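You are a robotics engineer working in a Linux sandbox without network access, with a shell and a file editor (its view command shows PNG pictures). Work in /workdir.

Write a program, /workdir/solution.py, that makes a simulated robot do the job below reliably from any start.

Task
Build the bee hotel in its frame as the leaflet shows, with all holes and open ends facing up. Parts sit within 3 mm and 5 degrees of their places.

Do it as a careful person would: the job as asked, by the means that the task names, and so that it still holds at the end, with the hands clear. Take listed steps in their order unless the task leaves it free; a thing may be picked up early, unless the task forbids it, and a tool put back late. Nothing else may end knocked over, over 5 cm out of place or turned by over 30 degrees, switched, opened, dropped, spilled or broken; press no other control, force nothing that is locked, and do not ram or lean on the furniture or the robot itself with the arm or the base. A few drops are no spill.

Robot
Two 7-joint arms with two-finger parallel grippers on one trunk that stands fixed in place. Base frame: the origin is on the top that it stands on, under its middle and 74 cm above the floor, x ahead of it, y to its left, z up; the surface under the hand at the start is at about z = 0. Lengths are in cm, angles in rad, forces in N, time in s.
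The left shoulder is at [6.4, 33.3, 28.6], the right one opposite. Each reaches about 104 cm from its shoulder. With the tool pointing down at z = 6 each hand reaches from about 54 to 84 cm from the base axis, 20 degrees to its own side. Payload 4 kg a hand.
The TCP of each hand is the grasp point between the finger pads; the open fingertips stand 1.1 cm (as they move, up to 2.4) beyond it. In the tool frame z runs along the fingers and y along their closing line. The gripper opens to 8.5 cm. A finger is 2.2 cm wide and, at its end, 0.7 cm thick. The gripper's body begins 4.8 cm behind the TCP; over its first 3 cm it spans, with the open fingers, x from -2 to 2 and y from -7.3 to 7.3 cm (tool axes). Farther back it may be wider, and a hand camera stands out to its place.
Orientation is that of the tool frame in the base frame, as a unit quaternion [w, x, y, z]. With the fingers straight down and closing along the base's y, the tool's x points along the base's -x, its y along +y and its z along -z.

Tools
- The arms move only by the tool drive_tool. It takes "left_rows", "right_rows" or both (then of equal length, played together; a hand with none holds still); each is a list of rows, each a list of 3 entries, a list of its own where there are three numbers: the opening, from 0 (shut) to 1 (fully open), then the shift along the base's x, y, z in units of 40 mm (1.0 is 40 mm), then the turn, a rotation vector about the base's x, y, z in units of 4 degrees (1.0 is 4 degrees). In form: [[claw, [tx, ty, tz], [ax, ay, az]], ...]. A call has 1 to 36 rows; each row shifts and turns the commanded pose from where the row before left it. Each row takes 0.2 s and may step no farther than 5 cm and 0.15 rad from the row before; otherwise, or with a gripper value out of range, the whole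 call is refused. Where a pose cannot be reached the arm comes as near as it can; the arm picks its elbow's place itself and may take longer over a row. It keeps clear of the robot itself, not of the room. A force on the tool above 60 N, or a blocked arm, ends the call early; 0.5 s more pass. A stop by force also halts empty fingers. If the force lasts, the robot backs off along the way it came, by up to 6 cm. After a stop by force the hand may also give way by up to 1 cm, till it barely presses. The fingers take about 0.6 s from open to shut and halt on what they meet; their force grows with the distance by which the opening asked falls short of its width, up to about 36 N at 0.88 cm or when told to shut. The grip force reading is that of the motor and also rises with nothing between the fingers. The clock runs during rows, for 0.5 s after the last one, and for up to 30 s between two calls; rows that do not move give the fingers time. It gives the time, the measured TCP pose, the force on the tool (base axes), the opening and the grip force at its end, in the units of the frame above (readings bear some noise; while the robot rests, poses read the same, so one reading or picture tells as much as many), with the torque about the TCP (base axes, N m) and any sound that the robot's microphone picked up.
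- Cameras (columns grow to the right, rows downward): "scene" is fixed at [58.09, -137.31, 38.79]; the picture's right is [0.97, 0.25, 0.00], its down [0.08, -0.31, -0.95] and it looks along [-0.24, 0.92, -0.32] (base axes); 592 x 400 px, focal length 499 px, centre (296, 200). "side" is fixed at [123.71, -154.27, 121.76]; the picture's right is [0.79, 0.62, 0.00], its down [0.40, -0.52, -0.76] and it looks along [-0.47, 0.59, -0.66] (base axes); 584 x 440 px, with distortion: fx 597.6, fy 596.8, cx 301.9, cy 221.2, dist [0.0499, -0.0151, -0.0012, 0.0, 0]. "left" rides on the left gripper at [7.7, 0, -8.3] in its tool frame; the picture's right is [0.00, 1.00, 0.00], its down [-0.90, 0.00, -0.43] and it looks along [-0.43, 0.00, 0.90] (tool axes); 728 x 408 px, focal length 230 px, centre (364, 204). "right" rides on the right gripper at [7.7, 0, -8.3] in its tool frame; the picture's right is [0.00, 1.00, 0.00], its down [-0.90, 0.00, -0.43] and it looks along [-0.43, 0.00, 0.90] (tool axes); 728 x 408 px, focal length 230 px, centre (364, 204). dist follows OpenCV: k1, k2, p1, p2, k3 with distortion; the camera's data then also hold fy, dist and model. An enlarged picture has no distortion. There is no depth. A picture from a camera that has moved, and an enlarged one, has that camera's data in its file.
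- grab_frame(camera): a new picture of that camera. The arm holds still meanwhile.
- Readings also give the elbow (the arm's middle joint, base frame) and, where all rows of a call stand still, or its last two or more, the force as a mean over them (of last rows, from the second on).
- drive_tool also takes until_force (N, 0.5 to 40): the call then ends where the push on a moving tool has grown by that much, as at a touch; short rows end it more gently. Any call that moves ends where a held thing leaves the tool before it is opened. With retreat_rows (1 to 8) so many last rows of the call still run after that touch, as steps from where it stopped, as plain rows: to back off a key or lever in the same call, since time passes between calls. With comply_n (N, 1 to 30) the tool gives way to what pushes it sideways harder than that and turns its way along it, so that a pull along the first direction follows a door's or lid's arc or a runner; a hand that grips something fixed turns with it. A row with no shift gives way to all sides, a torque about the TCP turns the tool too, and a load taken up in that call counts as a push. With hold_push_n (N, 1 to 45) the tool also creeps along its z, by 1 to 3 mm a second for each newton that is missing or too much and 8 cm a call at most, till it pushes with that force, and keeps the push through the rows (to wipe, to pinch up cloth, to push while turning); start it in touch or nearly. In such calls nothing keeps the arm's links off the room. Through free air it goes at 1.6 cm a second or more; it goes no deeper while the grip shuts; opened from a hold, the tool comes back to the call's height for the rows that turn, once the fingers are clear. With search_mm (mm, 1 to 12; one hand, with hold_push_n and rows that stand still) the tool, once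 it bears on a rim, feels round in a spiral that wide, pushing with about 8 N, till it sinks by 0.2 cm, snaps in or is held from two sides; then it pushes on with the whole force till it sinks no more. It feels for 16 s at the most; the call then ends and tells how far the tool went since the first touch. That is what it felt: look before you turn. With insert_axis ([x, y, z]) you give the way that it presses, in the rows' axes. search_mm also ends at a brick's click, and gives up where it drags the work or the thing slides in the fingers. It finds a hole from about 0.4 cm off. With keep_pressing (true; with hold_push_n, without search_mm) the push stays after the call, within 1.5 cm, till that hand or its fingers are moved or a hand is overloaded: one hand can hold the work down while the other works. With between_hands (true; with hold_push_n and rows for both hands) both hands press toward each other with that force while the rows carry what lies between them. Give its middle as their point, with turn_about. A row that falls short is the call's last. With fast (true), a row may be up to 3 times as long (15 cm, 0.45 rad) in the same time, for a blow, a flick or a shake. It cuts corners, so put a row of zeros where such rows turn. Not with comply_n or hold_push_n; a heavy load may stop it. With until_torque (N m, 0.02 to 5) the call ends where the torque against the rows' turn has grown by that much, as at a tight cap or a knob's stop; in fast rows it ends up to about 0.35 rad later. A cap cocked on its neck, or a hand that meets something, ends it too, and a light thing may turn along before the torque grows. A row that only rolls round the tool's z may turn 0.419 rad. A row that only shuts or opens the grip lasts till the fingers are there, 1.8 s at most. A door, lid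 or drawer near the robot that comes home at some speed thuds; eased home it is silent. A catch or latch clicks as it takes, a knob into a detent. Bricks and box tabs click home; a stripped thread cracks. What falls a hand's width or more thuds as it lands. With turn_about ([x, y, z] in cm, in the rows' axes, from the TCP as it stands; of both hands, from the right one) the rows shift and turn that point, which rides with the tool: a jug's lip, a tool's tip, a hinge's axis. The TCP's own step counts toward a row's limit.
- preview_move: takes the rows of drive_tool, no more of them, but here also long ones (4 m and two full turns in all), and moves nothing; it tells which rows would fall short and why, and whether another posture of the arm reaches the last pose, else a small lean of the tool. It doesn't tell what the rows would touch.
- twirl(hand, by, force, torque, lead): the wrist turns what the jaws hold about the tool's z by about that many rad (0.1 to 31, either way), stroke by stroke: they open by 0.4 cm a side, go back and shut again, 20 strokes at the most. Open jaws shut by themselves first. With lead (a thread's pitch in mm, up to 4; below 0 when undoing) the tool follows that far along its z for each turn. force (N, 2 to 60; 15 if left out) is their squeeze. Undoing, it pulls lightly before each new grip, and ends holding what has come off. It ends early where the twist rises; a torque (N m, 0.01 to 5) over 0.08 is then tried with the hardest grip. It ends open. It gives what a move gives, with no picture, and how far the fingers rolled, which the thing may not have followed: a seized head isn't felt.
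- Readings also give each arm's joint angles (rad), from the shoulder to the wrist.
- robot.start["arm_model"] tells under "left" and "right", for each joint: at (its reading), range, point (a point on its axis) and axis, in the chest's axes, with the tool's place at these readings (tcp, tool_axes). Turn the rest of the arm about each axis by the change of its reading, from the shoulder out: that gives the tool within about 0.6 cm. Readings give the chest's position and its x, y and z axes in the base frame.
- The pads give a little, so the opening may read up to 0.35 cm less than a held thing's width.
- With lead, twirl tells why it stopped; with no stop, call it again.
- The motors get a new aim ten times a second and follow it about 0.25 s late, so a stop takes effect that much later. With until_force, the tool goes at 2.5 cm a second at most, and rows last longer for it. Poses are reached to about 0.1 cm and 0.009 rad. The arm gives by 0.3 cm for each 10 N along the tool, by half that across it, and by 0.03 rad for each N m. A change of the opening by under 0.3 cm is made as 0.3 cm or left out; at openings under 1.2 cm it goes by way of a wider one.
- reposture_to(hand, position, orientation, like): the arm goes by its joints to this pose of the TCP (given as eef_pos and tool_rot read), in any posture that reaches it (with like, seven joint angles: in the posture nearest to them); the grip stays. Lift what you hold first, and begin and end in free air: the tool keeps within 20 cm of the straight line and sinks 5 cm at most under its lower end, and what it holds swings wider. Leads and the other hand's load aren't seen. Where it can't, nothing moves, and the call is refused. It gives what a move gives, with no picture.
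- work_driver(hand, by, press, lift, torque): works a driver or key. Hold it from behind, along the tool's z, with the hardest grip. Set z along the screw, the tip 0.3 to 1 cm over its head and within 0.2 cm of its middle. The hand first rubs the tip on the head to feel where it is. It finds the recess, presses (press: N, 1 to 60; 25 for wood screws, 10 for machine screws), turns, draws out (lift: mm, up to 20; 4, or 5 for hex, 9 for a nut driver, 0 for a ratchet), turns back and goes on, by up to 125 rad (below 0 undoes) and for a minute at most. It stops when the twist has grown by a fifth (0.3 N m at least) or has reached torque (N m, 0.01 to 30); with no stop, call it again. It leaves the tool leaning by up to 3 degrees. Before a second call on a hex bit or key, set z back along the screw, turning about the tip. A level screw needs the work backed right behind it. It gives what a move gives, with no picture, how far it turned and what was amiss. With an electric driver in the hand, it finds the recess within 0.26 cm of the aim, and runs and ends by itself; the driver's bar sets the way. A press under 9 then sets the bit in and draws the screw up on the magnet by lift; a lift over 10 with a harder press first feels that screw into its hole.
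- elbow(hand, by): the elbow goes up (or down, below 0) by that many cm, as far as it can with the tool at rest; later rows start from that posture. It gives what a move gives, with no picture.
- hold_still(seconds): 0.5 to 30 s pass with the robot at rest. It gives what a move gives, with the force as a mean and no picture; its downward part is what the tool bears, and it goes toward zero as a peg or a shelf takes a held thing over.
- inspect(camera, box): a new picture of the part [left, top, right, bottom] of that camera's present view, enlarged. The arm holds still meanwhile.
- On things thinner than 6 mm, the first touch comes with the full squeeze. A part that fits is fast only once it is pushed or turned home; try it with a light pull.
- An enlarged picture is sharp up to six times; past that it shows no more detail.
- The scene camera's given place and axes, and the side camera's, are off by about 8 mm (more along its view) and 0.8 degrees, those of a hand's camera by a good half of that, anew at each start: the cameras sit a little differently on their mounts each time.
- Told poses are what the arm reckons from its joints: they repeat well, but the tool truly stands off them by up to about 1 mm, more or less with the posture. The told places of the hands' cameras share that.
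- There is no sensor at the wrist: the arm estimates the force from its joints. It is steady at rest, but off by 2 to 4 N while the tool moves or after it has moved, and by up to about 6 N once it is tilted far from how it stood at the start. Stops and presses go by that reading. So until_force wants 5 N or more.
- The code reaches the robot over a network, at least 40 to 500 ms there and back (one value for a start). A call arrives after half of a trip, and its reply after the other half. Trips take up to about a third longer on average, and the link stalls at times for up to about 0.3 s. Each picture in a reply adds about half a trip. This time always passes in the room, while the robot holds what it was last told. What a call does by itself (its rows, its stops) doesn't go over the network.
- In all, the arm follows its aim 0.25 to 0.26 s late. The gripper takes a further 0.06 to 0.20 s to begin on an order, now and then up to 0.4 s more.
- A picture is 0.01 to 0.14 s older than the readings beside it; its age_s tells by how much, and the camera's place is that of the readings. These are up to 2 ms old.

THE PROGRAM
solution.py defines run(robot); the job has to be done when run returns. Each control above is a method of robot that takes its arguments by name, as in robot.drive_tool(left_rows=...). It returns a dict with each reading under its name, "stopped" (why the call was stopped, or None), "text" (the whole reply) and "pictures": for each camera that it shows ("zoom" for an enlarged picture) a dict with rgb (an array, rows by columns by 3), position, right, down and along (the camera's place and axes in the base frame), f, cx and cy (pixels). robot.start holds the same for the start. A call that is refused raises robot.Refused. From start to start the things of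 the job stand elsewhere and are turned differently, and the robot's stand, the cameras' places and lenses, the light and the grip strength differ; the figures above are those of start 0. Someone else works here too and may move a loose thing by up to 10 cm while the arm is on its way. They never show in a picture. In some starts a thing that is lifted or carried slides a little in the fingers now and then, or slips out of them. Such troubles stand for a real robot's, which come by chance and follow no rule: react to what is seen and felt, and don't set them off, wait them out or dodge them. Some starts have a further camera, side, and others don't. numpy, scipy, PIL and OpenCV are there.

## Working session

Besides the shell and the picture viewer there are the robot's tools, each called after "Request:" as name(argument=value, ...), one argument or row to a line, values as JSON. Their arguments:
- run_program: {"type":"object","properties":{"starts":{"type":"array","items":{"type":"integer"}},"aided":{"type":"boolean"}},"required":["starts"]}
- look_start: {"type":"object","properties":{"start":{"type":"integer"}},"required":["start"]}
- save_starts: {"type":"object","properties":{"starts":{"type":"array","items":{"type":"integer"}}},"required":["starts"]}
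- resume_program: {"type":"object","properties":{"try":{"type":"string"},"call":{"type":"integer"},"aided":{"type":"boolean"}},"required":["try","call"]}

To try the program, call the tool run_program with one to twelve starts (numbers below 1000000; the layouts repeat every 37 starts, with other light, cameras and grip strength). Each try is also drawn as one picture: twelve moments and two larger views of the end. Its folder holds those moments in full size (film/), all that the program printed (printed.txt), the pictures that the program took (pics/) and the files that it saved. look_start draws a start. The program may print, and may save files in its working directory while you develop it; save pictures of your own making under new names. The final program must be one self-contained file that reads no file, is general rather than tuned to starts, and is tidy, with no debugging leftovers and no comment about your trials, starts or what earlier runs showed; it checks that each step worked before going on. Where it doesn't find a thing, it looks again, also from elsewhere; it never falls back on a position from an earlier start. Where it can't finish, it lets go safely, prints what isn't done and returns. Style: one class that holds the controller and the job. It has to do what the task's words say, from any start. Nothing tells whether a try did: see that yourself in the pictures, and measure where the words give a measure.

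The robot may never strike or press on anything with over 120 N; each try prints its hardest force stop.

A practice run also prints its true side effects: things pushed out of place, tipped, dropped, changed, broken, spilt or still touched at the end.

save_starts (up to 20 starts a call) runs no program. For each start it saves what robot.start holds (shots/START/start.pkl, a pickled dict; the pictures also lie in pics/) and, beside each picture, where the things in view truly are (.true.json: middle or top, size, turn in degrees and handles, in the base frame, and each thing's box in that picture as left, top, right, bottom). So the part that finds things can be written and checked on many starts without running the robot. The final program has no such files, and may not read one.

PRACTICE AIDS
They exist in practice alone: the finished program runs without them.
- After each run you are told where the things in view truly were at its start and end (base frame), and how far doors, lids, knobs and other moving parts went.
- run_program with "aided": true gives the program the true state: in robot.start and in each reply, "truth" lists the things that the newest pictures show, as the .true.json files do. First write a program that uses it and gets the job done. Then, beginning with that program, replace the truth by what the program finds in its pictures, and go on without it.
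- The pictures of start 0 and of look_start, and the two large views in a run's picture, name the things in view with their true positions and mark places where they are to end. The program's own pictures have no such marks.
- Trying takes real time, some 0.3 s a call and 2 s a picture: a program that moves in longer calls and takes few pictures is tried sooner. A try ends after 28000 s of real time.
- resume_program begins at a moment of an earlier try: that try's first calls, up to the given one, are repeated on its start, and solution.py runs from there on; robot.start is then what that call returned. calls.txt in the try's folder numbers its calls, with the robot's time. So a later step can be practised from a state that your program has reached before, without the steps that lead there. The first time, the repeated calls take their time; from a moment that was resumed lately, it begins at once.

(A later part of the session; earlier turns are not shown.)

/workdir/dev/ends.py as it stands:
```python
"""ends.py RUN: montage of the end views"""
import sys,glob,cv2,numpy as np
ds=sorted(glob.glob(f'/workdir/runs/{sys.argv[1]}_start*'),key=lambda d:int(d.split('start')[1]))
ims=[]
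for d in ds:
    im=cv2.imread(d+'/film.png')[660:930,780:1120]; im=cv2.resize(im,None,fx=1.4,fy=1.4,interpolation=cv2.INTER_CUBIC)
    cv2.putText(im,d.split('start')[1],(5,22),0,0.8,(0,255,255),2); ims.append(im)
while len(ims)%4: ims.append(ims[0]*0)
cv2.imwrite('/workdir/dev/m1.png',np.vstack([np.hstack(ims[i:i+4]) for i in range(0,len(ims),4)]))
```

Request:
resume_program(
  try="046_start25",
  call=193,
)

```text
start 25: the program ran to its end; ended at 605 s after 90 calls; force stops 0; side effects: none; picture: runs/049_start25/film.png
truly, at the start (base frame, cm): grooved shelf board middle [31.5, -79.0, 3.6], turned 90.0 degrees; plain shelf board middle [26.5, -79.0, 3.6], turned 90.0 degrees; divider board middle [36.5, -83.7, 3.6], turned 90.0 degrees; drilled block middle [43.7, -1.4, 3.7], turned 175.0 degrees; roof board middle [21.5, -79.0, 5.0], turned 90.0 degrees; divider board middle [36.5, -74.3, 3.6], turned 90.0 degrees; drilled block middle [3.9, -16.7, 3.7], turned 172.0 degrees; roof board middle [16.5, -79.0, 5.0], turned 90.0 degrees; lacewing block middle [47.8, -29.5, 3.7], turned 130.0 degrees; cane plate middle [45.7, -81.5, 1.7], turned -98.0 degrees; thick bamboo cane middle [13.3, -38.0, 4.5], turned 165.0 degrees; thin bamboo cane middle [19.0, -29.5, 4.5], turned 90.0 degrees; thin bamboo cane middle [25.0, -23.7, 4.5], turned 90.0 degrees; thick bamboo cane middle [46.3, -19.9, 4.5], turned 15.0 degrees; thick bamboo cane middle [30.8, -30.1, 4.5], turned 64.0 degrees; thin bamboo cane middle [19.0, -17.9, 4.5], turned 90.0 degrees
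truly, at the end (base frame, cm): grooved shelf board middle [36.3, -49.0, 4.2], turned 90.0 degrees; plain shelf board middle [27.8, -49.0, 4.2], turned 90.0 degrees; divider board middle [39.4, -46.1, 4.2], turned 179.0 degrees; drilled block middle [39.3, -54.9, 4.9], turned 90.0 degrees; roof board middle [21.5, -79.0, 5.0], turned 90.0 degrees; divider board middle [39.4, -52.0, 4.2], turned 180.0 degrees; drilled block middle [39.3, -43.3, 4.9], turned -91.0 degrees; roof board middle [16.5, -79.0, 5.0], turned 90.0 degrees; lacewing block middle [47.8, -29.5, 3.7], turned 130.0 degrees; cane plate middle [45.7, -81.5, 1.7], turned -98.0 degrees; thick bamboo cane middle [13.3, -38.0, 4.5], turned 165.0 degrees; thin bamboo cane middle [19.0, -29.5, 4.5], turned 90.0 degrees; thin bamboo cane middle [25.0, -23.7, 4.5], turned 90.0 degrees; thick bamboo cane middle [46.3, -19.9, 4.5], turned 15.0 degrees; thick bamboo cane middle [30.8, -30.1, 4.5], turned 64.0 degrees; thin bamboo cane middle [19.0, -17.9, 4.5], turned 90.0 degrees
```

```bash
cd /workdir/dev; cat ../runs/049_start25/notes.txt | grep -v "across\|frame\|aligned" | sed 's/  */ /g' | cut -c1-140 | head -50
```

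```text
scene [-0.5 -0.05 0.15 0.51 0.36 0.88] (0.75,0) #12
== step 5 t 368.30 #12
! unwind [ 0.12 0.93 -1.45 1.62 0.93 1.45 0.65] #15
 locate drilled block [ 25.47 -18.48 5.35] [-0.02 -0.96 -0.29] 0.53 #16
 locate drilled block [ -3.97 -12.59 3.76] [0. 0. 1.] 1.10 #19
 locate drilled block [ -4.03 -12.73 3.79] [0. 0. 1.] 0.58 #23
! unwind [-0.26 0.48 -1.73 2.25 0.56 1.05 0.63] #23
 locate drilled block [ -3.99 -12.59 3.76] [0. 0. 1.] 1.13 #26
pick drilled block 21.83 [ -3.99 -12.59 0.06] [ 22.76 116.02 7.14 328.59 1.56 2.56] #26
 seen drilled block [-0.06 -0.07 0.02] (1.00,142) #27
 gauge [48.26 48.63] 13 13 13 13 #28
pick drilled block 21.88 [ -4.05 -12.66 0.06] [ 22.73 116.23 7.14 328.4 1.57 2.56] #28
 seen drilled block [ 0.09 -0.04 0.19] (0.95,197) #29
 seen drilled block [ 0. 0.03 -0.28] (0.96,197) #30
 gap 4.88 #30
 way [(23, 3.7), (17, 10.1), (59, 8.4), (8, 8.4)] #30
 in hand [ 0.08 -0.02 -0.06 -0.18 0.43 0.02] (0.94,189) #31
 in hand [ 0.05 -0.02 -0.06 -0.16 0.19 0.04] (0.96,189) #32
 in hand [ 0.07 -0.02 -0.06 -0.19 0.37 0.04] (0.95,189) #33
 in hand [ 0.09 -0.01 -0.07 -0.23 0.44 0.06] (0.94,189) #34
 in hand [ 0.08 -0.02 -0.06 -0.19 0.4 0.03] (0.94,189) #35
 entry 0.00 [-0.01 0.02 -0.95 0.41 -0.08 0.12] #35
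 in hand [ 0.04 -0.03 -0.06 -0.11 0.14 0.1 ] (0.93,176) #36
 entered [ 0.03 -0.01 -0.98 0.32 -0.29 0.12] #36
 seated 0.00 [ 0.04 0.02 1.27 0.32 -0.29 0.12] #36
 check [-0.04 -0.1 0.03 0.04 -0.06 -0.54] (0.92,156) #37
```

```bash
cd /workdir/dev; cp -r ../src src_038; python - <<'E'
import glob,re,collections
gone=collections.Counter(); lost=collections.Counter(); n=0
for d in sorted(glob.glob('/workdir/runs/0*_start*')):
    try: t=open(d+'/notes.txt').read()
    except: continue
    if 'FORCED' in t or 'class Drop' in open(d+'/solution.py').read() or t.count('== step')<5 or int(d.split('/')[-1][:3])<14: continue
    n+=1; step=None
    for l in t.splitlines():
        if l.startswith('== step'): step=l.split()[2]
        m=re.match(r'  (gone|seen) (.*?) \[.*\((.*?),(\d+)\)',l)
        if m and float(m.group(3))<(0.6 if m.group(1)=='seen' else 0.4) and int(m.group(4))>30: gone[m.group(2),step,m.group(1)]+=1
        if l.startswith('LOST'): lost[step]+=1
print(n); print(sorted(gone.items())); print(sorted(lost.items(),key=lambda x:int(x[0])))
E
```

```text
112
[(('drilled block', '0', 'gone'), 1), (('drilled block', '0', 'seen'), 24), (('drilled block', '4', 'gone'), 5), (('drilled block', '5', 'gone'), 1), (('drilled block', '5', 'seen'), 1), (('lacewing block', '0', 'gone'), 3), (('lacewing block', '1', 'gone'), 2), (('lacewing block', '6', 'gone'), 1), (('lacewing block', '6', 'seen'), 1), (('log', '16', 'gone'), 2), (('log', '16', 'seen'), 2), (('log', '4', 'seen'), 1), (('log', '6', 'gone'), 1), (('plain shelf', '3', 'gone'), 1), (('thick cane', '2', 'seen'), 3), (('thick cane', '3', 'seen'), 1), (('thick cane', '6', 'gone'), 1), (('thin cane', '13', 'gone'), 1), (('thin cane', '15', 'gone'), 6), (('thin cane', '15', 'seen'), 7), (('thin cane', '3', 'seen'), 4), (('thin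 cane', '4', 'gone'), 1), (('thin cane', '4', 'seen'), 4), (('thin cane', '6', 'gone'), 1), (('thin cane', '9', 'gone'), 1)]
[('0', 3), ('1', 6), ('2', 3), ('4', 4), ('5', 3), ('6', 6), ('7', 3), ('10', 2), ('12', 2), ('14', 3), ('16', 1), ('17', 1)]
```

```bash
cd /workdir && cat dev/final.sh && sh dev/final.sh && awk 'length>120' solution.py; python -c "import solution" && wc solution.py && grep -n "^class \|^def " solution.py | head -80
```

```text
cd /workdir; cat src/[a-e]_*.py | grep -v 'self\.note(' > solution.py
printf '\n\ndef run(robot):\n    BeeHotel(robot).build()\n' >> solution.py
 1905 11801 98431 solution.py
24:def unit(vectors):
28:def dot(a, b):
32:def pose(shift=(0, 0, 0), turn=(0, 0, 0)):
40:def level(x=0.0, y=0.0, z=0.0, yaw=0.0):
44:def inverse(matrix):
48:def apply(matrix, points):
52:def difference(start, end):
58:def nudged(matrix, shift=(0, 0, 0), turn=(0, 0, 0)):
65:def heading(vector):
69:def direction(angle):
73:def tilt(matrix):
82:def rectangle(x0, x1, y0, y1):
86:def solid(outline, bottom, top):
98:def disc(radius, bottom, top):
102:def straight_edge(start, end, first, second, rounding=0.0):
111:def solid_edges(body, rounding=0.0, foot=True):
123:def rim(x, y, z, radius, hole=False, face=UP):
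132:def flanks(radius, height):
138:def inside(solids, points):
142:def outer_edges(solids, **options):
151:def hidden(solids, points, eye):
179:def roof_axes(side):
184:def frame_shape():
209:def part_shape(name, solids, edges, length, width, height, **traits):
224:def box_part(name, length, width, height, marks=(), **traits):
229:def round_part(name, radius, height, marks, **traits):
235:def slot(x0, x1, y0, y1, z):
242:def grooved_shelf(**traits):
250:def cane_plate(**traits):
261:def cane(name, radius, **traits):
289:def leaflet():
318:def fingertip(gap):
323:def gripper_solids(gap):
334:def gripper_points(gap):
350:def clearance(tool, gap, things):
361:def grip_pose(shape, lean):
368:def gap_for(shape, grip):
373:def edgewise(grip):
378:def way_out(tool, height):
384:def downward(x, y, z, yaw):
389:def to_polar(tool):
399:def from_polar(polar):
404:def wrist_of(tool):
408:def wrist_bend(tool, shifts=0.0):
418:def strain(tool, shifts=0.0):
432:def wrist_in_reach(tool):
437:def leaned_into_reach(tool):
448:def away_from_column(tool):
459:def thing(shape, where, cover=-1.0, pivot=np.eye(4)):
464:def obstacle(solids, where):
472:def without(things, item):
476:def corners_of(item):
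480:def middle_of(part):
484:def project(view, points):
491:def sample(image, pixels):
496:def in_sight(view, points, things):
513:def usable_part(view):
523:def visible_edges(view, item, things):
542:def match_edges(view, points, tangents, reach):
568:def motion_rows(planes, points, about):
574:def fit(views, loose, things, reaches, mount_spread=None):
621:def support(views, item, things):
634:def edge_field(image):
641:def doubled(along):
647:def scan(views, item, things, about, ranges):
666:def span(limit, step):
671:def off_tint(colours, shape):
678:def off_colour(views, item, things):
686:def showing(views, item, things):
691:def best_views(views, point, count):
698:def plan_of_edges(views, height, corner, size, cell):
714:def best_matches(plan, corner, cell, points, tangents, yaws):
737:def level_edges(shape, height):
752:def around(spot, reach):
756:def holder_of(parts):
764:def height_map(things, margin):
774:def height_at(heights, points):
778:def hazard_map(things):
786:def lift_map(heights, load):
797:def strain_map(tool, lift):
```

```bash
cd /workdir && diff dev/final_A.py solution.py | head -200
```

```text
428c428
<                 15 - tcp_off, 10 - wrist_off, np.minimum(np.abs(wrist_bearing) - 60, 2 - wrist[..., 2])]
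---
>                 10 - tcp_off, 10 - wrist_off, np.minimum(np.abs(wrist_bearing) - 60, 2 - wrist[..., 2])]
449c449
<     """Poses that lead from one close to the arm's column round to its front, and out to where the hand can turn."""
---
>     """Poses that lead from one near or beside the arm's column round to its front, where the hand can turn."""
453c453
<     return [leaned_into_reach(from_polar(polar)) for polar in way if radius < 22]
---
>     return [leaned_into_reach(from_polar(polar)) for polar in way if radius < 22 or bearing > 85]
468a469
> MAST_ZONE = obstacle([solid(rectangle(-8, 10, -5, 5), 0, 35)], pose(MAST))
797c798
<     """The arm's strain when the tool is shifted to each cell and lifted; the column's near side counts too."""
---
>     """The arm's strain when the tool is shifted to each cell and lifted; nearness to column and mast counts too."""
799,800c800,801
<     radius = np.linalg.norm((shifts + tool[:3, 3] - SHOULDER)[..., :2], axis=2)
<     return strain(tool, shifts) + 0.3 * np.maximum(22 - radius, 0)
---
>     column, mast = (np.linalg.norm((shifts + tool[:3, 3] - post)[..., :2], axis=2) for post in (SHOULDER, MAST))
>     return strain(tool, shifts) + 0.3 * np.maximum(22 - column, 0) + np.maximum(15 - mast, 0)
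1089c1090
<         self.loose, self.built, self.missed = [], [], []
---
>         self.loose, self.built, self.missed, self.empty_spots = [], [], [], []
1289a1291,1298
>     def fan(self, spot):
>         """Three views aimed back at a spot beside the arm's column."""
>         side, tools = np.copysign(1, spot[1] - SHOULDER[1]), []
>         for radius, bearing in ((22.0, 30 * side), (22.0, 62 * side), (33.0, 62 * side)):
>             yaw = heading(spot - SHOULDER - radius * direction(bearing)) - bearing
>             tools.append(from_polar([radius, bearing, 22.0, np.clip(yaw % 360, 30, 330), 0, 0]))
>         return self.look_from(tools)
> 
1384a1394
>         doubt = sum(np.linalg.norm(middle_of(part) - spot) < 10 for spot in self.empty_spots)
1386c1396
<                       + 0.15 * openness(views, part, things) + 0.02 * part.pose[2, 2])
---
>                       - 0.04 * doubt + 0.15 * openness(views, part, things) + 0.02 * part.pose[2, 2])
1419,1420c1429,1433
<             part = self.locate(self.ring(middle_of(last)), last.shape, last)
<             if part.merit > 0.6 and (attempt or np.linalg.norm((middle_of(part) - middle_of(last))[:2]) < 8):
---
>             spot = middle_of(last)
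>             part = self.locate(self.ring(spot), last.shape, last)
>             if part.merit < 0.8 and spot[0] < 20:
>                 part = best_of([part, self.locate(self.fan(spot), last.shape, last)])
>             if part.merit > 0.6 and (attempt or np.linalg.norm((middle_of(part) - spot)[:2]) < 8):
1466a1480
>         self.empty_spots.append(middle_of(part))
1512c1526
<         others = [COLUMN, *without(self.things(), part)]
---
>         others = [COLUMN, MAST_ZONE, *without(self.things(), part)]
1532c1546
<         others, best = [COLUMN, *without(self.things(), part)], (np.inf, None)
---
>         others, best = [COLUMN, MAST_ZONE, *without(self.things(), part)], (np.inf, None)
1560,1561c1574,1576
<         above = from_polar([radius + 1.0, bearing, 18.0 + block.pose[2, 3], 40.0 if radius < 35 else 180.0, 0, 0])
<         view, = self.look_from([above @ pose(-self.camera_in_tool[:3, 3] * (1, 1, 0))])
---
>         tools = [from_polar([radius + 1.0, bearing, 18.0 + block.pose[2, 3], yaw, 0, 0])
>                  @ pose(-self.camera_in_tool[:3, 3] * (1, 1, 0)) for yaw in (40, 280, 240, 180)[3 * (radius > 35):]]
>         view, = self.look_from([max(tools, key=lambda tool: min(15, np.linalg.norm(tool[:2, 3] - MAST[:2])))])
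1848c1863
<         done = len(self.built)
---
>         done, self.empty_spots = len(self.built), []
```

Request:
run_program(
  starts=[32,33,34,35,36,57,58,59,60,61,62,63],
  aided=false,
)

```text
start 32: the program ran to its end; ended at 1406 s after 621 calls; force stops 0; side effects: none; picture: runs/050_start32/film.png
truly, at the start (base frame, cm): grooved shelf board middle [41.5, -79.0, 3.6], turned 90.0 degrees; plain shelf board middle [36.5, -79.0, 3.6], turned 90.0 degrees; divider board middle [46.5, -83.7, 3.6], turned 90.0 degrees; drilled block middle [22.3, -63.0, 3.7], turned 98.0 degrees; roof board middle [31.5, -79.0, 5.0], turned 90.0 degrees; divider board middle [46.5, -74.3, 3.6], turned 90.0 degrees; drilled block middle [41.5, -24.1, 3.7], turned -68.0 degrees; roof board middle [26.5, -79.0, 5.0], turned 90.0 degrees; lacewing block middle [20.2, -43.8, 3.7], turned 167.0 degrees; cane plate middle [56.6, -83.5, 1.7], turned 77.0 degrees; thick bamboo cane middle [42.8, -12.2, 4.5], turned -7.0 degrees; thin bamboo cane middle [29.0, -29.5, 4.5], turned 90.0 degrees; thin bamboo cane middle [35.0, -23.7, 4.5], turned 90.0 degrees; thick bamboo cane middle [50.6, -12.5, 4.5], turned 89.0 degrees; thick bamboo cane middle [58.3, -40.0, 4.5], turned 41.0 degrees; thin bamboo cane middle [29.0, -17.9, 4.5], turned 90.0 degrees
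truly, at the end (base frame, cm): grooved shelf board middle [46.3, -49.0, 4.2], turned 90.0 degrees; plain shelf board middle [37.7, -48.9, 4.2], turned 90.0 degrees; divider board middle [49.3, -46.0, 4.2], turned -179.0 degrees; drilled block middle [49.4, -43.1, 4.9], turned 90.0 degrees; roof board middle [33.0, -55.5, 5.6], turned 125.0 degrees; divider board middle [49.3, -52.0, 4.2], turned -180.0 degrees; drilled block middle [49.3, -54.9, 4.9], turned -89.0 degrees; roof board middle [32.9, -42.7, 5.6], turned -125.0 degrees; lacewing block middle [49.3, -48.9, 4.9], turned 91.0 degrees; cane plate middle [42.0, -49.1, 7.3], turned 90.0 degrees; thick bamboo cane middle [43.8, -46.2, 5.7], turned -127.0 degrees; thin bamboo cane middle [40.2, -46.2, 5.7], turned -15.0 degrees; thin bamboo cane middle [43.9, -51.8, 5.7], turned -15.0 degrees; thick bamboo cane middle [40.2, -42.8, 5.7], turned 44.0 degrees; thick bamboo cane middle [40.2, -51.9, 5.7], turned -19.0 degrees; thin bamboo cane middle [40.1, -55.4, 5.7], turned 14.0 degrees
The bee hotel is built.

start 33: the program ran to its end; ended at 1407 s after 686 calls; force stops 0; side effects: none; picture: runs/050_start33/film.png
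truly, at the start (base frame, cm): grooved shelf board middle [41.5, -79.0, 3.6], turned 90.0 degrees; plain shelf board middle [36.5, -79.0, 3.6], turned 90.0 degrees; divider board middle [46.5, -83.7, 3.6], turned 90.0 degrees; drilled block middle [22.9, -25.9, 3.7], turned -48.0 degrees; roof board middle [31.5, -79.0, 5.0], turned 90.0 degrees; divider board middle [46.5, -74.3, 3.6], turned 90.0 degrees; drilled block middle [49.2, -22.1, 3.7], turned 127.0 degrees; roof board middle [26.5, -79.0, 5.0], turned 90.0 degrees; lacewing block middle [48.4, -31.5, 3.7], turned -154.0 degrees; cane plate middle [56.0, -81.8, 1.7], turned 79.0 degrees; thick bamboo cane middle [40.5, -15.5, 4.5], turned 12.0 degrees; thin bamboo cane middle [29.0, -29.5, 4.5], turned 90.0 degrees; thin bamboo cane middle [35.0, -23.7, 4.5], turned 90.0 degrees; thick bamboo cane middle [32.3, -5.6, 4.5], turned -21.0 degrees; thick bamboo cane middle [55.2, -7.1, 4.5], turned -126.0 degrees; thin bamboo cane middle [29.0, -17.9, 4.5], turned 90.0 degrees
truly, at the end (base frame, cm): grooved shelf board middle [46.4, -49.0, 4.2], turned 90.0 degrees; plain shelf board middle [37.8, -49.0, 4.2], turned 90.0 degrees; divider board middle [49.4, -46.0, 4.2], turned -180.0 degrees; drilled block middle [49.4, -43.1, 4.9], turned -90.0 degrees; roof board middle [33.0, -55.4, 5.6], turned 125.0 degrees; divider board middle [49.4, -51.9, 4.2], turned -179.0 degrees; drilled block middle [49.4, -54.9, 4.9], turned 90.0 degrees; roof board middle [33.0, -42.5, 5.6], turned -125.0 degrees; lacewing block middle [49.4, -49.0, 4.9], turned 91.0 degrees; cane plate middle [42.1, -49.0, 7.3], turned 90.0 degrees; thick bamboo cane middle [40.2, -51.8, 5.7], turned -93.0 degrees; thin bamboo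 cane middle [40.2, -46.2, 5.7], turned -15.0 degrees; thin bamboo cane middle [43.9, -51.8, 5.7], turned -15.0 degrees; thick bamboo cane middle [40.2, -42.7, 5.7], turned -66.0 degrees; thick bamboo cane middle [43.9, -46.2, 5.7], turned 115.0 degrees; thin bamboo cane middle [40.2, -55.3, 5.7], turned 105.0 degrees
The bee hotel is built.

start 34: the program ran to its end; ended at 1258 s after 647 calls; force stops 0; side effects: none; picture: runs/050_start34/film.png
truly, at the start (base frame, cm): grooved shelf board middle [41.5, -79.0, 3.6], turned 90.0 degrees; plain shelf board middle [36.5, -79.0, 3.6], turned 90.0 degrees; divider board middle [46.5, -83.7, 3.6], turned 90.0 degrees; drilled block middle [40.2, -28.6, 3.7], turned 176.0 degrees; roof board middle [31.5, -79.0, 5.0], turned 90.0 degrees; divider board middle [46.5, -74.3, 3.6], turned 90.0 degrees; drilled block middle [20.9, -23.6, 3.7], turned -179.0 degrees; roof board middle [26.5, -79.0, 5.0], turned 90.0 degrees; lacewing block middle [54.4, -26.0, 3.7], turned 111.0 degrees; cane plate middle [55.8, -75.5, 1.7], turned 92.0 degrees; thick bamboo cane middle [50.7, -5.0, 4.5], turned 174.0 degrees; thin bamboo cane middle [29.0, -29.5, 4.5], turned 90.0 degrees; thin bamboo cane middle [35.0, -23.7, 4.5], turned 90.0 degrees; thick bamboo cane middle [22.0, -13.8, 4.5], turned -150.0 degrees; thick bamboo cane middle [27.6, -33.5, 4.5], turned 87.0 degrees; thin bamboo cane middle [29.0, -17.9, 4.5], turned 90.0 degrees
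truly, at the end (base frame, cm): grooved shelf board middle [46.4, -48.9, 4.2], turned 90.0 degrees; plain shelf board middle [37.8, -48.9, 4.2], turned 90.0 degrees; divider board middle [49.4, -46.0, 4.2], turned 180.0 degrees; drilled block middle [49.4, -54.8, 4.9], turned 90.0 degrees; roof board middle [33.0, -55.4, 5.6], turned 125.0 degrees; divider board middle [49.3, -51.9, 4.2], turned 180.0 degrees; drilled block middle [49.4, -43.0, 4.9], turned 90.0 degrees; roof board middle [33.0, -42.5, 5.6], turned -125.0 degrees; lacewing block middle [49.3, -48.8, 4.9], turned 90.0 degrees; cane plate middle [42.1, -49.0, 7.3], turned 90.0 degrees; thick bamboo cane middle [43.9, -55.2, 5.7], turned 145.0 degrees; thin bamboo cane middle [40.2, -46.2, 5.7], turned -15.0 degrees; thin bamboo cane middle [44.0, -51.8, 5.7], turned -15.0 degrees; thick bamboo cane middle [40.3, -51.8, 5.7], turned 90.0 degrees; thick bamboo cane middle [40.2, -42.6, 5.7], turned 11.0 degrees; thin bamboo cane middle [40.3, -55.3, 5.7], turned -75.0 degrees
The bee hotel is built.

start 35: the program ran to its end; ended at 1238 s after 656 calls; force stops 0; side effects: none; picture: runs/050_start35/film.png
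truly, at the start (base frame, cm): grooved shelf board middle [41.5, -69.0, 3.6], turned 90.0 degrees; plain shelf board middle [36.5, -69.0, 3.6], turned 90.0 degrees; divider board middle [46.5, -73.7, 3.6], turned 90.0 degrees; drilled block middle [21.5, -28.2, 3.7], turned 25.0 degrees; roof board middle [31.5, -69.0, 5.0], turned 90.0 degrees; divider board middle [46.5, -64.3, 3.6], turned 90.0 degrees; drilled block middle [55.8, -20.7, 3.7], turned -120.0 degrees; roof board middle [26.5, -69.0, 5.0], turned 90.0 degrees; lacewing block middle [53.8, -4.4, 3.7], turned -136.0 degrees; cane plate middle [56.6, -69.8, 1.7], turned 87.0 degrees; thick bamboo cane middle [53.2, 2.5, 4.5], turned -115.0 degrees; thin bamboo cane middle [29.0, -19.5, 4.5], turned 90.0 degrees; thin bamboo cane middle [35.0, -13.7, 4.5], turned 90.0 degrees; thick bamboo cane middle [21.8, -44.7, 4.5], turned 116.0 degrees; thick bamboo cane middle [12.1, -12.7, 4.5], turned 95.0 degrees; thin bamboo cane middle [29.0, -7.9, 4.5], turned 90.0 degrees
truly, at the end (base frame, cm): grooved shelf board middle [46.4, -38.9, 4.2], turned 90.0 degrees; plain shelf board middle [37.8, -38.8, 4.2], turned 90.0 degrees; divider board middle [49.4, -35.9, 4.2], turned 179.0 degrees; drilled block middle [49.4, -33.0, 4.9], turned 91.0 degrees; roof board middle [33.0, -45.3, 5.6], turned 125.0 degrees; divider board middle [49.4, -41.8, 4.2], turned 180.0 degrees; drilled block middle [49.4, -44.8, 4.9], turned -90.0 degrees; roof board middle [33.0, -32.5, 5.6], turned -125.0 degrees; lacewing block middle [49.4, -38.8, 4.9], turned 89.0 degrees; cane plate middle [42.2, -38.9, 7.3], turned 90.0 degrees; thick bamboo cane middle [44.0, -36.1, 5.7], turned 124.0 degrees; thin bamboo cane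 middle [40.3, -36.1, 5.7], turned -30.0 degrees; thin bamboo cane middle [43.9, -41.7, 5.7], turned -31.0 degrees; thick bamboo cane middle [40.3, -41.7, 5.7], turned 72.0 degrees; thick bamboo cane middle [44.0, -45.1, 5.7], turned -111.0 degrees; thin bamboo cane middle [40.3, -45.2, 5.7], turned 8.0 degrees
The bee hotel is built.

start 36: the program ran to its end; ended at 1133 s after 629 calls; force stops 0; side effects: none; picture: runs/050_start36/film.png
truly, at the start (base frame, cm): grooved shelf board middle [41.5, -79.0, 3.6], turned 90.0 degrees; plain shelf board middle [36.5, -79.0, 3.6], turned 90.0 degrees; divider board middle [46.5, -83.7, 3.6], turned 90.0 degrees; drilled block middle [47.2, -9.9, 3.7], turned -53.0 degrees; roof board middle [31.5, -79.0, 5.0], turned 90.0 degrees; divider board middle [46.5, -74.3, 3.6], turned 90.0 degrees; drilled block middle [38.3, -1.8, 3.7], turned 62.0 degrees; roof board middle [26.5, -79.0, 5.0], turned 90.0 degrees; lacewing block middle [46.9, -30.2, 3.7], turned -120.0 degrees; cane plate middle [56.1, -73.9, 1.7], turned -113.0 degrees; thick bamboo cane middle [21.2, -53.8, 4.5], turned 139.0 degrees; thin bamboo cane middle [29.0, -29.5, 4.5], turned 90.0 degrees; thin bamboo cane middle [35.0, -23.7, 4.5], turned 90.0 degrees; thick bamboo cane middle [17.4, -41.8, 4.5], turned -142.0 degrees; thick bamboo cane middle [19.4, -25.4, 4.5], turned -51.0 degrees; thin bamboo cane middle [29.0, -17.9, 4.5], turned 90.0 degrees
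truly, at the end (base frame, cm): grooved shelf board middle [46.2, -49.0, 4.2], turned 90.0 degrees; plain shelf board middle [37.6, -48.9, 4.2], turned 90.0 degrees; divider board middle [49.3, -46.1, 4.2], turned 180.0 degrees; drilled block middle [49.3, -54.8, 4.9], turned -90.0 degrees; roof board middle [32.8, -55.3, 5.6], turned 125.0 degrees; divider board middle [49.2, -51.9, 4.2], turned -180.0 degrees; drilled block middle [49.2, -43.1, 4.9], turned 90.0 degrees; roof board middle [32.9, -42.6, 5.6], turned -125.0 degrees; lacewing block middle [49.2, -49.0, 4.9], turned 90.0 degrees; cane plate middle [42.0, -49.0, 7.3], turned -90.0 degrees; thick bamboo cane middle [40.2, -51.7, 5.7], turned 124.0 degrees; thin bamboo cane middle [40.1, -46.2, 5.7], turned -15.0 degrees; thin bamboo cane middle [43.7, -51.8, 5.7], turned -15.0 degrees; thick bamboo cane middle [40.2, -42.7, 5.7], turned -142.0 degrees; thick bamboo cane middle [43.8, -46.2, 5.7], turned -171.0 degrees; thin bamboo cane middle [40.2, -55.3, 5.7], turned 15.0 degrees
The bee hotel is built.

start 57: the program ran to its end; ended at 1497 s after 653 calls; force stops 0; side effects: none; picture: runs/050_start57/film.png
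truly, at the start (base frame, cm): grooved shelf board middle [36.5, -79.0, 3.6], turned 90.0 degrees; plain shelf board middle [31.5, -79.0, 3.6], turned 90.0 degrees; divider board middle [41.5, -83.7, 3.6], turned 90.0 degrees; drilled block middle [15.6, -17.0, 3.7], turned -154.0 degrees; roof board middle [26.5, -79.0, 5.0], turned 90.0 degrees; divider board middle [41.5, -74.3, 3.6], turned 90.0 degrees; drilled block middle [27.7, -3.2, 3.7], turned 161.0 degrees; roof board middle [21.5, -79.0, 5.0], turned 90.0 degrees; lacewing block middle [40.5, -23.3, 3.7], turned 144.0 degrees; cane plate middle [49.2, -82.7, 1.7], turned 88.0 degrees; thick bamboo cane middle [13.7, -35.2, 4.5], turned 106.0 degrees; thin bamboo cane middle [24.0, -29.5, 4.5], turned 90.0 degrees; thin bamboo cane middle [30.0, -23.7, 4.5], turned 90.0 degrees; thick bamboo cane middle [41.7, -14.7, 4.5], turned 48.0 degrees; thick bamboo cane middle [49.2, -30.6, 4.5], turned -111.0 degrees; thin bamboo cane middle [24.0, -17.9, 4.5], turned 90.0 degrees
truly, at the end (base frame, cm): grooved shelf board middle [41.3, -49.0, 4.2], turned 90.0 degrees; plain shelf board middle [32.7, -48.8, 4.2], turned 90.0 degrees; divider board middle [44.3, -46.0, 4.2], turned -180.0 degrees; drilled block middle [44.3, -43.2, 4.9], turned -180.0 degrees; roof board middle [28.0, -55.3, 5.6], turned 125.0 degrees; divider board middle [44.3, -51.9, 4.2], turned -179.0 degrees; drilled block middle [44.2, -54.8, 4.9], turned -180.0 degrees; roof board middle [27.9, -42.6, 5.6], turned -125.0 degrees; lacewing block middle [44.3, -48.9, 4.9], turned 90.0 degrees; cane plate middle [37.0, -48.9, 7.3], turned 90.0 degrees; thick bamboo cane middle [38.9, -55.2, 5.7], turned 150.0 degrees; thin bamboo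 cane middle [38.9, -42.7, 5.7], turned -15.0 degrees; thin bamboo cane middle [35.2, -46.1, 5.7], turned -11.0 degrees; thick bamboo cane middle [38.9, -46.2, 5.7], turned -72.0 degrees; thick bamboo cane middle [35.2, -51.8, 5.7], turned 173.0 degrees; thin bamboo cane middle [38.9, -51.7, 5.7], turned -45.0 degrees
The bee hotel is built.

start 58: the program ran to its end; ended at 1309 s after 624 calls; force stops 0; side effects: none; picture: runs/050_start58/film.png
truly, at the start (base frame, cm): grooved shelf board middle [41.5, -79.0, 3.6], turned 90.0 degrees; plain shelf board middle [36.5, -79.0, 3.6], turned 90.0 degrees; divider board middle [46.5, -83.7, 3.6], turned 90.0 degrees; drilled block middle [19.8, -32.6, 3.7], turned -134.0 degrees; roof board middle [31.5, -79.0, 5.0], turned 90.0 degrees; divider board middle [46.5, -74.3, 3.6], turned 90.0 degrees; drilled block middle [57.4, -28.5, 3.7], turned 163.0 degrees; roof board middle [26.5, -79.0, 5.0], turned 90.0 degrees; lacewing block middle [43.4, -19.3, 3.7], turned 72.0 degrees; cane plate middle [56.3, -74.6, 1.7], turned 96.0 degrees; thick bamboo cane middle [16.4, -13.9, 4.5], turned 57.0 degrees; thin bamboo cane middle [29.0, -29.5, 4.5], turned 90.0 degrees; thin bamboo cane middle [35.0, -23.7, 4.5], turned 90.0 degrees; thick bamboo cane middle [33.5, 0.0, 4.5], turned -38.0 degrees; thick bamboo cane middle [58.6, -39.9, 4.5], turned -54.0 degrees; thin bamboo cane middle [29.0, -17.9, 4.5], turned 90.0 degrees
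truly, at the end (base frame, cm): grooved shelf board middle [46.3, -49.1, 4.2], turned 90.0 degrees; plain shelf board middle [37.7, -49.1, 4.2], turned 90.0 degrees; divider board middle [49.3, -46.1, 4.2], turned 180.0 degrees; drilled block middle [49.3, -43.2, 4.9], turned -90.0 degrees; roof board middle [33.0, -55.4, 5.6], turned 125.0 degrees; divider board middle [49.4, -52.0, 4.2], turned -180.0 degrees; drilled block middle [49.3, -54.9, 4.9], turned 90.0 degrees; roof board middle [33.0, -42.6, 5.6], turned -125.0 degrees; lacewing block middle [49.3, -49.0, 4.9], turned -90.0 degrees; cane plate middle [42.1, -49.1, 7.3], turned 90.0 degrees; thick bamboo cane middle [40.2, -42.8, 5.7], turned -3.0 degrees; thin bamboo cane middle [40.2, -46.3, 5.7], turned -15.0 degrees; thin bamboo cane middle [43.9, -51.9, 5.7], turned -15.0 degrees; thick bamboo cane middle [43.9, -55.4, 5.7], turned -82.0 degrees; thick bamboo cane middle [40.3, -51.9, 5.7], turned -128.0 degrees; thin bamboo cane middle [40.3, -55.5, 5.7], turned 15.0 degrees
The bee hotel is built.

start 59: the program ran to its end; ended at 2106 s after 804 calls; force stops 0; side effects: none; picture: runs/050_start59/film.png
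truly, at the start (base frame, cm): grooved shelf board middle [36.5, -74.0, 3.6], turned 90.0 degrees; plain shelf board middle [31.5, -74.0, 3.6], turned 90.0 degrees; divider board middle [41.5, -78.7, 3.6], turned 90.0 degrees; drilled block middle [53.3, -11.7, 3.7], turned 76.0 degrees; roof board middle [26.5, -74.0, 5.0], turned 90.0 degrees; divider board middle [41.5, -69.3, 3.6], turned 90.0 degrees; drilled block middle [35.4, -23.1, 3.7], turned 176.0 degrees; roof board middle [21.5, -74.0, 5.0], turned 90.0 degrees; lacewing block middle [38.8, -11.4, 3.7], turned 40.0 degrees; cane plate middle [52.7, -78.1, 1.7], turned 90.0 degrees; thick bamboo cane middle [55.7, -37.2, 4.5], turned 152.0 degrees; thin bamboo cane middle [24.0, -24.5, 4.5], turned 90.0 degrees; thin bamboo cane middle [30.0, -18.7, 4.5], turned 90.0 degrees; thick bamboo cane middle [30.1, 5.1, 4.5], turned -25.0 degrees; thick bamboo cane middle [18.1, -17.4, 4.5], turned -176.0 degrees; thin bamboo cane middle [24.0, -12.9, 4.5], turned 90.0 degrees
truly, at the end (base frame, cm): grooved shelf board middle [41.3, -44.0, 4.2], turned 90.0 degrees; plain shelf board middle [32.8, -43.9, 4.2], turned 90.0 degrees; divider board middle [44.4, -41.1, 4.2], turned -179.0 degrees; drilled block middle [44.3, -38.1, 4.9], turned 90.0 degrees; roof board middle [27.9, -50.4, 5.6], turned 125.0 degrees; divider board middle [44.3, -46.9, 4.2], turned 180.0 degrees; drilled block middle [44.3, -49.8, 4.9], turned 90.0 degrees; roof board middle [27.9, -37.6, 5.6], turned 55.0 degrees; lacewing block middle [44.4, -44.0, 4.9], turned -90.0 degrees; cane plate middle [37.1, -44.0, 7.3], turned 90.0 degrees; thick bamboo cane middle [35.2, -46.8, 5.7], turned 79.0 degrees; thin bamboo cane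 middle [39.0, -37.7, 5.7], turned 105.0 degrees; thin bamboo cane middle [35.2, -41.2, 5.7], turned -34.0 degrees; thick bamboo cane middle [38.9, -50.2, 5.7], turned -81.0 degrees; thick bamboo cane middle [35.2, -37.7, 5.7], turned 95.0 degrees; thin bamboo cane middle [38.9, -46.7, 5.7], turned -45.0 degrees
the thin cane slipped out of the fingers; looking for it
the thin cane slipped out of the fingers; looking for it
the thin cane slipped out of the fingers; looking for it
the thin cane slipped out of the fingers; looking for it
The bee hotel is built.

start 60: the program ran to its end; ended at 1303 s after 710 calls; force stops 0; side effects: none; picture: runs/050_start60/film.png
truly, at the start (base frame, cm): grooved shelf board middle [36.5, -74.0, 3.6], turned 90.0 degrees; plain shelf board middle [31.5, -74.0, 3.6], turned 90.0 degrees; divider board middle [41.5, -78.7, 3.6], turned 90.0 degrees; drilled block middle [13.4, -21.2, 3.7], turned 176.0 degrees; roof board middle [26.5, -74.0, 5.0], turned 90.0 degrees; divider board middle [41.5, -69.3, 3.6], turned 90.0 degrees; drilled block middle [26.0, 6.8, 3.7], turned 61.0 degrees; roof board middle [21.5, -74.0, 5.0], turned 90.0 degrees; lacewing block middle [39.1, -9.2, 3.7], turned -68.0 degrees; cane plate middle [50.5, -71.9, 1.7], turned 93.0 degrees; thick bamboo cane middle [34.5, -2.0, 4.5], turned 8.0 degrees; thin bamboo cane middle [24.0, -24.5, 4.5], turned 90.0 degrees; thin bamboo cane middle [30.0, -18.7, 4.5], turned 90.0 degrees; thick bamboo cane middle [16.9, -36.4, 4.5], turned 120.0 degrees; thick bamboo cane middle [53.9, -0.5, 4.5], turned 78.0 degrees; thin bamboo cane middle [24.0, -12.9, 4.5], turned 90.0 degrees
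truly, at the end (base frame, cm): grooved shelf board middle [41.4, -44.1, 4.2], turned 90.0 degrees; plain shelf board middle [32.8, -44.1, 4.2], turned 90.0 degrees; divider board middle [44.4, -41.1, 4.2], turned -180.0 degrees; drilled block middle [44.4, -38.1, 4.9], turned 90.0 degrees; roof board middle [28.1, -50.6, 5.6], turned 125.0 degrees; divider board middle [44.4, -47.0, 4.2], turned -180.0 degrees; drilled block middle [44.3, -50.0, 4.9], turned -90.0 degrees; roof board middle [28.0, -37.7, 5.6], turned 55.0 degrees; lacewing block middle [44.3, -44.0, 4.9], turned 90.0 degrees; cane plate middle [37.2, -44.1, 7.3], turned 90.0 degrees; thick bamboo cane middle [38.9, -41.4, 5.7], turned -126.0 degrees; thin bamboo cane middle [39.1, -37.7, 5.7], turned 105.0 degrees; thin bamboo cane middle [35.3, -41.4, 5.7], turned -31.0 degrees; thick bamboo cane middle [39.0, -50.3, 5.7], turned 165.0 degrees; thick bamboo cane middle [35.3, -37.8, 5.7], turned 33.0 degrees; thin bamboo cane middle [39.0, -46.9, 5.7], turned -45.0 degrees
The bee hotel is built.

start 61: the program ran to its end; ended at 1172 s after 625 calls; force stops 0; side effects: none; picture: runs/050_start61/film.png
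truly, at the start (base frame, cm): grooved shelf board middle [36.5, -74.0, 3.6], turned 90.0 degrees; plain shelf board middle [31.5, -74.0, 3.6], turned 90.0 degrees; divider board middle [41.5, -78.7, 3.6], turned 90.0 degrees; drilled block middle [13.9, -20.5, 3.7], turned -94.0 degrees; roof board middle [26.5, -74.0, 5.0], turned 90.0 degrees; divider board middle [41.5, -69.3, 3.6], turned 90.0 degrees; drilled block middle [43.3, -26.2, 3.7], turned -121.0 degrees; roof board middle [21.5, -74.0, 5.0], turned 90.0 degrees; lacewing block middle [38.3, -5.9, 3.7], turned 90.0 degrees; cane plate middle [49.6, -78.1, 1.7], turned 91.0 degrees; thick bamboo cane middle [16.9, -30.6, 4.5], turned 175.0 degrees; thin bamboo cane middle [24.0, -24.5, 4.5], turned 90.0 degrees; thin bamboo cane middle [30.0, -18.7, 4.5], turned 90.0 degrees; thick bamboo cane middle [50.7, -16.0, 4.5], turned 36.0 degrees; thick bamboo cane middle [52.8, -25.1, 4.5], turned 2.0 degrees; thin bamboo cane middle [24.0, -12.9, 4.5], turned 90.0 degrees
truly, at the end (base frame, cm): grooved shelf board middle [41.3, -44.1, 4.2], turned 90.0 degrees; plain shelf board middle [32.7, -44.1, 4.2], turned 90.0 degrees; divider board middle [44.3, -41.2, 4.2], turned -180.0 degrees; drilled block middle [44.3, -38.3, 4.9], turned -90.0 degrees; roof board middle [27.9, -50.4, 5.6], turned 125.0 degrees; divider board middle [44.4, -47.0, 4.2], turned -180.0 degrees; drilled block middle [44.2, -50.0, 4.9], turned -90.0 degrees; roof board middle [28.0, -37.6, 5.6], turned 55.0 degrees; lacewing block middle [44.3, -44.1, 4.9], turned -91.0 degrees; cane plate middle [37.1, -44.1, 7.3], turned 90.0 degrees; thick bamboo cane middle [38.9, -50.4, 5.7], turned -170.0 degrees; thin bamboo cane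 middle [38.9, -37.9, 5.7], turned -30.0 degrees; thin bamboo cane middle [35.2, -41.3, 5.7], turned -30.0 degrees; thick bamboo cane middle [38.9, -41.3, 5.7], turned -70.0 degrees; thick bamboo cane middle [35.2, -46.9, 5.7], turned -87.0 degrees; thin bamboo cane middle [38.9, -46.9, 5.7], turned -45.0 degrees
The bee hotel is built.

start 62: the program ran to its end; ended at 1273 s after 656 calls; force stops 1, the hardest at 60 N; side effects: none; picture: runs/050_start62/film.png
truly, at the start (base frame, cm): grooved shelf board middle [31.5, -79.0, 3.6], turned 90.0 degrees; plain shelf board middle [26.5, -79.0, 3.6], turned 90.0 degrees; divider board middle [36.5, -83.7, 3.6], turned 90.0 degrees; drilled block middle [43.7, -1.4, 3.7], turned 175.0 degrees; roof board middle [21.5, -79.0, 5.0], turned 90.0 degrees; divider board middle [36.5, -74.3, 3.6], turned 90.0 degrees; drilled block middle [3.9, -16.7, 3.7], turned 172.0 degrees; roof board middle [16.5, -79.0, 5.0], turned 90.0 degrees; lacewing block middle [47.8, -29.5, 3.7], turned 130.0 degrees; cane plate middle [45.7, -81.5, 1.7], turned -98.0 degrees; thick bamboo cane middle [13.3, -38.0, 4.5], turned 165.0 degrees; thin bamboo cane middle [19.0, -29.5, 4.5], turned 90.0 degrees; thin bamboo cane middle [25.0, -23.7, 4.5], turned 90.0 degrees; thick bamboo cane middle [46.3, -19.9, 4.5], turned 15.0 degrees; thick bamboo cane middle [30.8, -30.1, 4.5], turned 64.0 degrees; thin bamboo cane middle [19.0, -17.9, 4.5], turned 90.0 degrees
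truly, at the end (base frame, cm): grooved shelf board middle [36.2, -49.0, 4.2], turned 90.0 degrees; plain shelf board middle [27.7, -49.0, 4.2], turned 90.0 degrees; divider board middle [39.2, -46.1, 4.2], turned 180.0 degrees; drilled block middle [39.2, -54.9, 4.9], turned 90.0 degrees; roof board middle [22.9, -55.4, 5.6], turned 124.0 degrees; divider board middle [39.3, -52.0, 4.2], turned -180.0 degrees; drilled block middle [39.2, -43.2, 4.9], turned -91.0 degrees; roof board middle [23.0, -42.6, 5.6], turned 55.0 degrees; lacewing block middle [39.2, -49.0, 4.9], turned 90.0 degrees; cane plate middle [32.0, -49.0, 7.3], turned -90.0 degrees; thick bamboo cane middle [30.2, -42.7, 5.7], turned 150.0 degrees; thin bamboo cane middle [33.9, -42.7, 5.7], turned -15.0 degrees; thin bamboo cane middle [33.8, -51.8, 5.7], turned -30.0 degrees; thick bamboo cane middle [33.8, -46.2, 5.7], turned -89.0 degrees; thick bamboo cane middle [30.1, -51.8, 5.7], turned -11.0 degrees; thin bamboo cane middle [30.1, -55.3, 5.7], turned -45.0 degrees
The bee hotel is built.

start 63: the program ran to its end; ended at 1231 s after 638 calls; force stops 0; side effects: none; picture: runs/050_start63/film.png
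truly, at the start (base frame, cm): grooved shelf board middle [41.5, -79.0, 3.6], turned 90.0 degrees; plain shelf board middle [36.5, -79.0, 3.6], turned 90.0 degrees; divider board middle [46.5, -83.7, 3.6], turned 90.0 degrees; drilled block middle [19.4, -38.2, 3.7], turned -175.0 degrees; roof board middle [31.5, -79.0, 5.0], turned 90.0 degrees; divider board middle [46.5, -74.3, 3.6], turned 90.0 degrees; drilled block middle [57.7, -41.6, 3.7], turned 12.0 degrees; roof board middle [26.5, -79.0, 5.0], turned 90.0 degrees; lacewing block middle [26.0, -2.8, 3.7], turned -78.0 degrees; cane plate middle [55.4, -92.3, 1.7], turned 72.0 degrees; thick bamboo cane middle [9.1, -22.6, 4.5], turned 85.0 degrees; thin bamboo cane middle [29.0, -29.5, 4.5], turned 90.0 degrees; thin bamboo cane middle [35.0, -23.7, 4.5], turned 90.0 degrees; thick bamboo cane middle [49.1, -29.5, 4.5], turned -138.0 degrees; thick bamboo cane middle [21.4, -22.3, 4.5], turned -163.0 degrees; thin bamboo cane middle [29.0, -17.9, 4.5], turned 90.0 degrees
truly, at the end (base frame, cm): grooved shelf board middle [46.3, -49.0, 4.2], turned 90.0 degrees; plain shelf board middle [37.7, -49.0, 4.2], turned 90.0 degrees; divider board middle [49.3, -46.1, 4.2], turned -180.0 degrees; drilled block middle [49.3, -43.1, 4.9], turned 90.0 degrees; roof board middle [33.0, -55.4, 5.6], turned 125.0 degrees; divider board middle [49.3, -51.9, 4.2], turned -180.0 degrees; drilled block middle [49.3, -54.8, 4.9], turned -90.0 degrees; roof board middle [32.9, -42.7, 5.6], turned -125.0 degrees; lacewing block middle [49.3, -49.0, 4.9], turned 91.0 degrees; cane plate middle [42.0, -49.0, 7.3], turned 90.0 degrees; thick bamboo cane middle [43.9, -55.3, 5.7], turned 67.0 degrees; thin bamboo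 cane middle [40.2, -46.2, 5.7], turned -15.0 degrees; thin bamboo cane middle [43.8, -51.7, 5.7], turned -15.0 degrees; thick bamboo cane middle [40.1, -51.8, 5.7], turned 147.0 degrees; thick bamboo cane middle [40.1, -42.7, 5.7], turned 137.0 degrees; thin bamboo cane middle [40.1, -55.4, 5.7], turned 15.0 degrees
The bee hotel is built.
```

```bash
cd /workdir/dev && python ends.py 050 && grep -n "DRILLED\|drilled" ../solution.py | head -20; cat ../runs/050_start57/printed.txt; cat ../runs/050_start62/printed.txt
```

```text
275:DRILLED_BLOCK = box_part("drilled block", 4.81, 4.86, 7.4, [rim(x, y, 7.4, 0.38, hole=True) for x, y in BORES],
286:KIT = (GROOVED_SHELF, PLAIN_SHELF, DIVIDER, DRILLED_BLOCK, LACEWING_BLOCK, CANE_PLATE, THICK_CANE, THIN_CANE, LOG, ROOF)
294:    steps += [(DRILLED_BLOCK, level(-3.70, y, FLOOR), WALL_TOP) for y in (-5.89, 5.89)]
1852:        if direct and step.shape is DRILLED_BLOCK:
The bee hotel is built.
The bee hotel is built.
```

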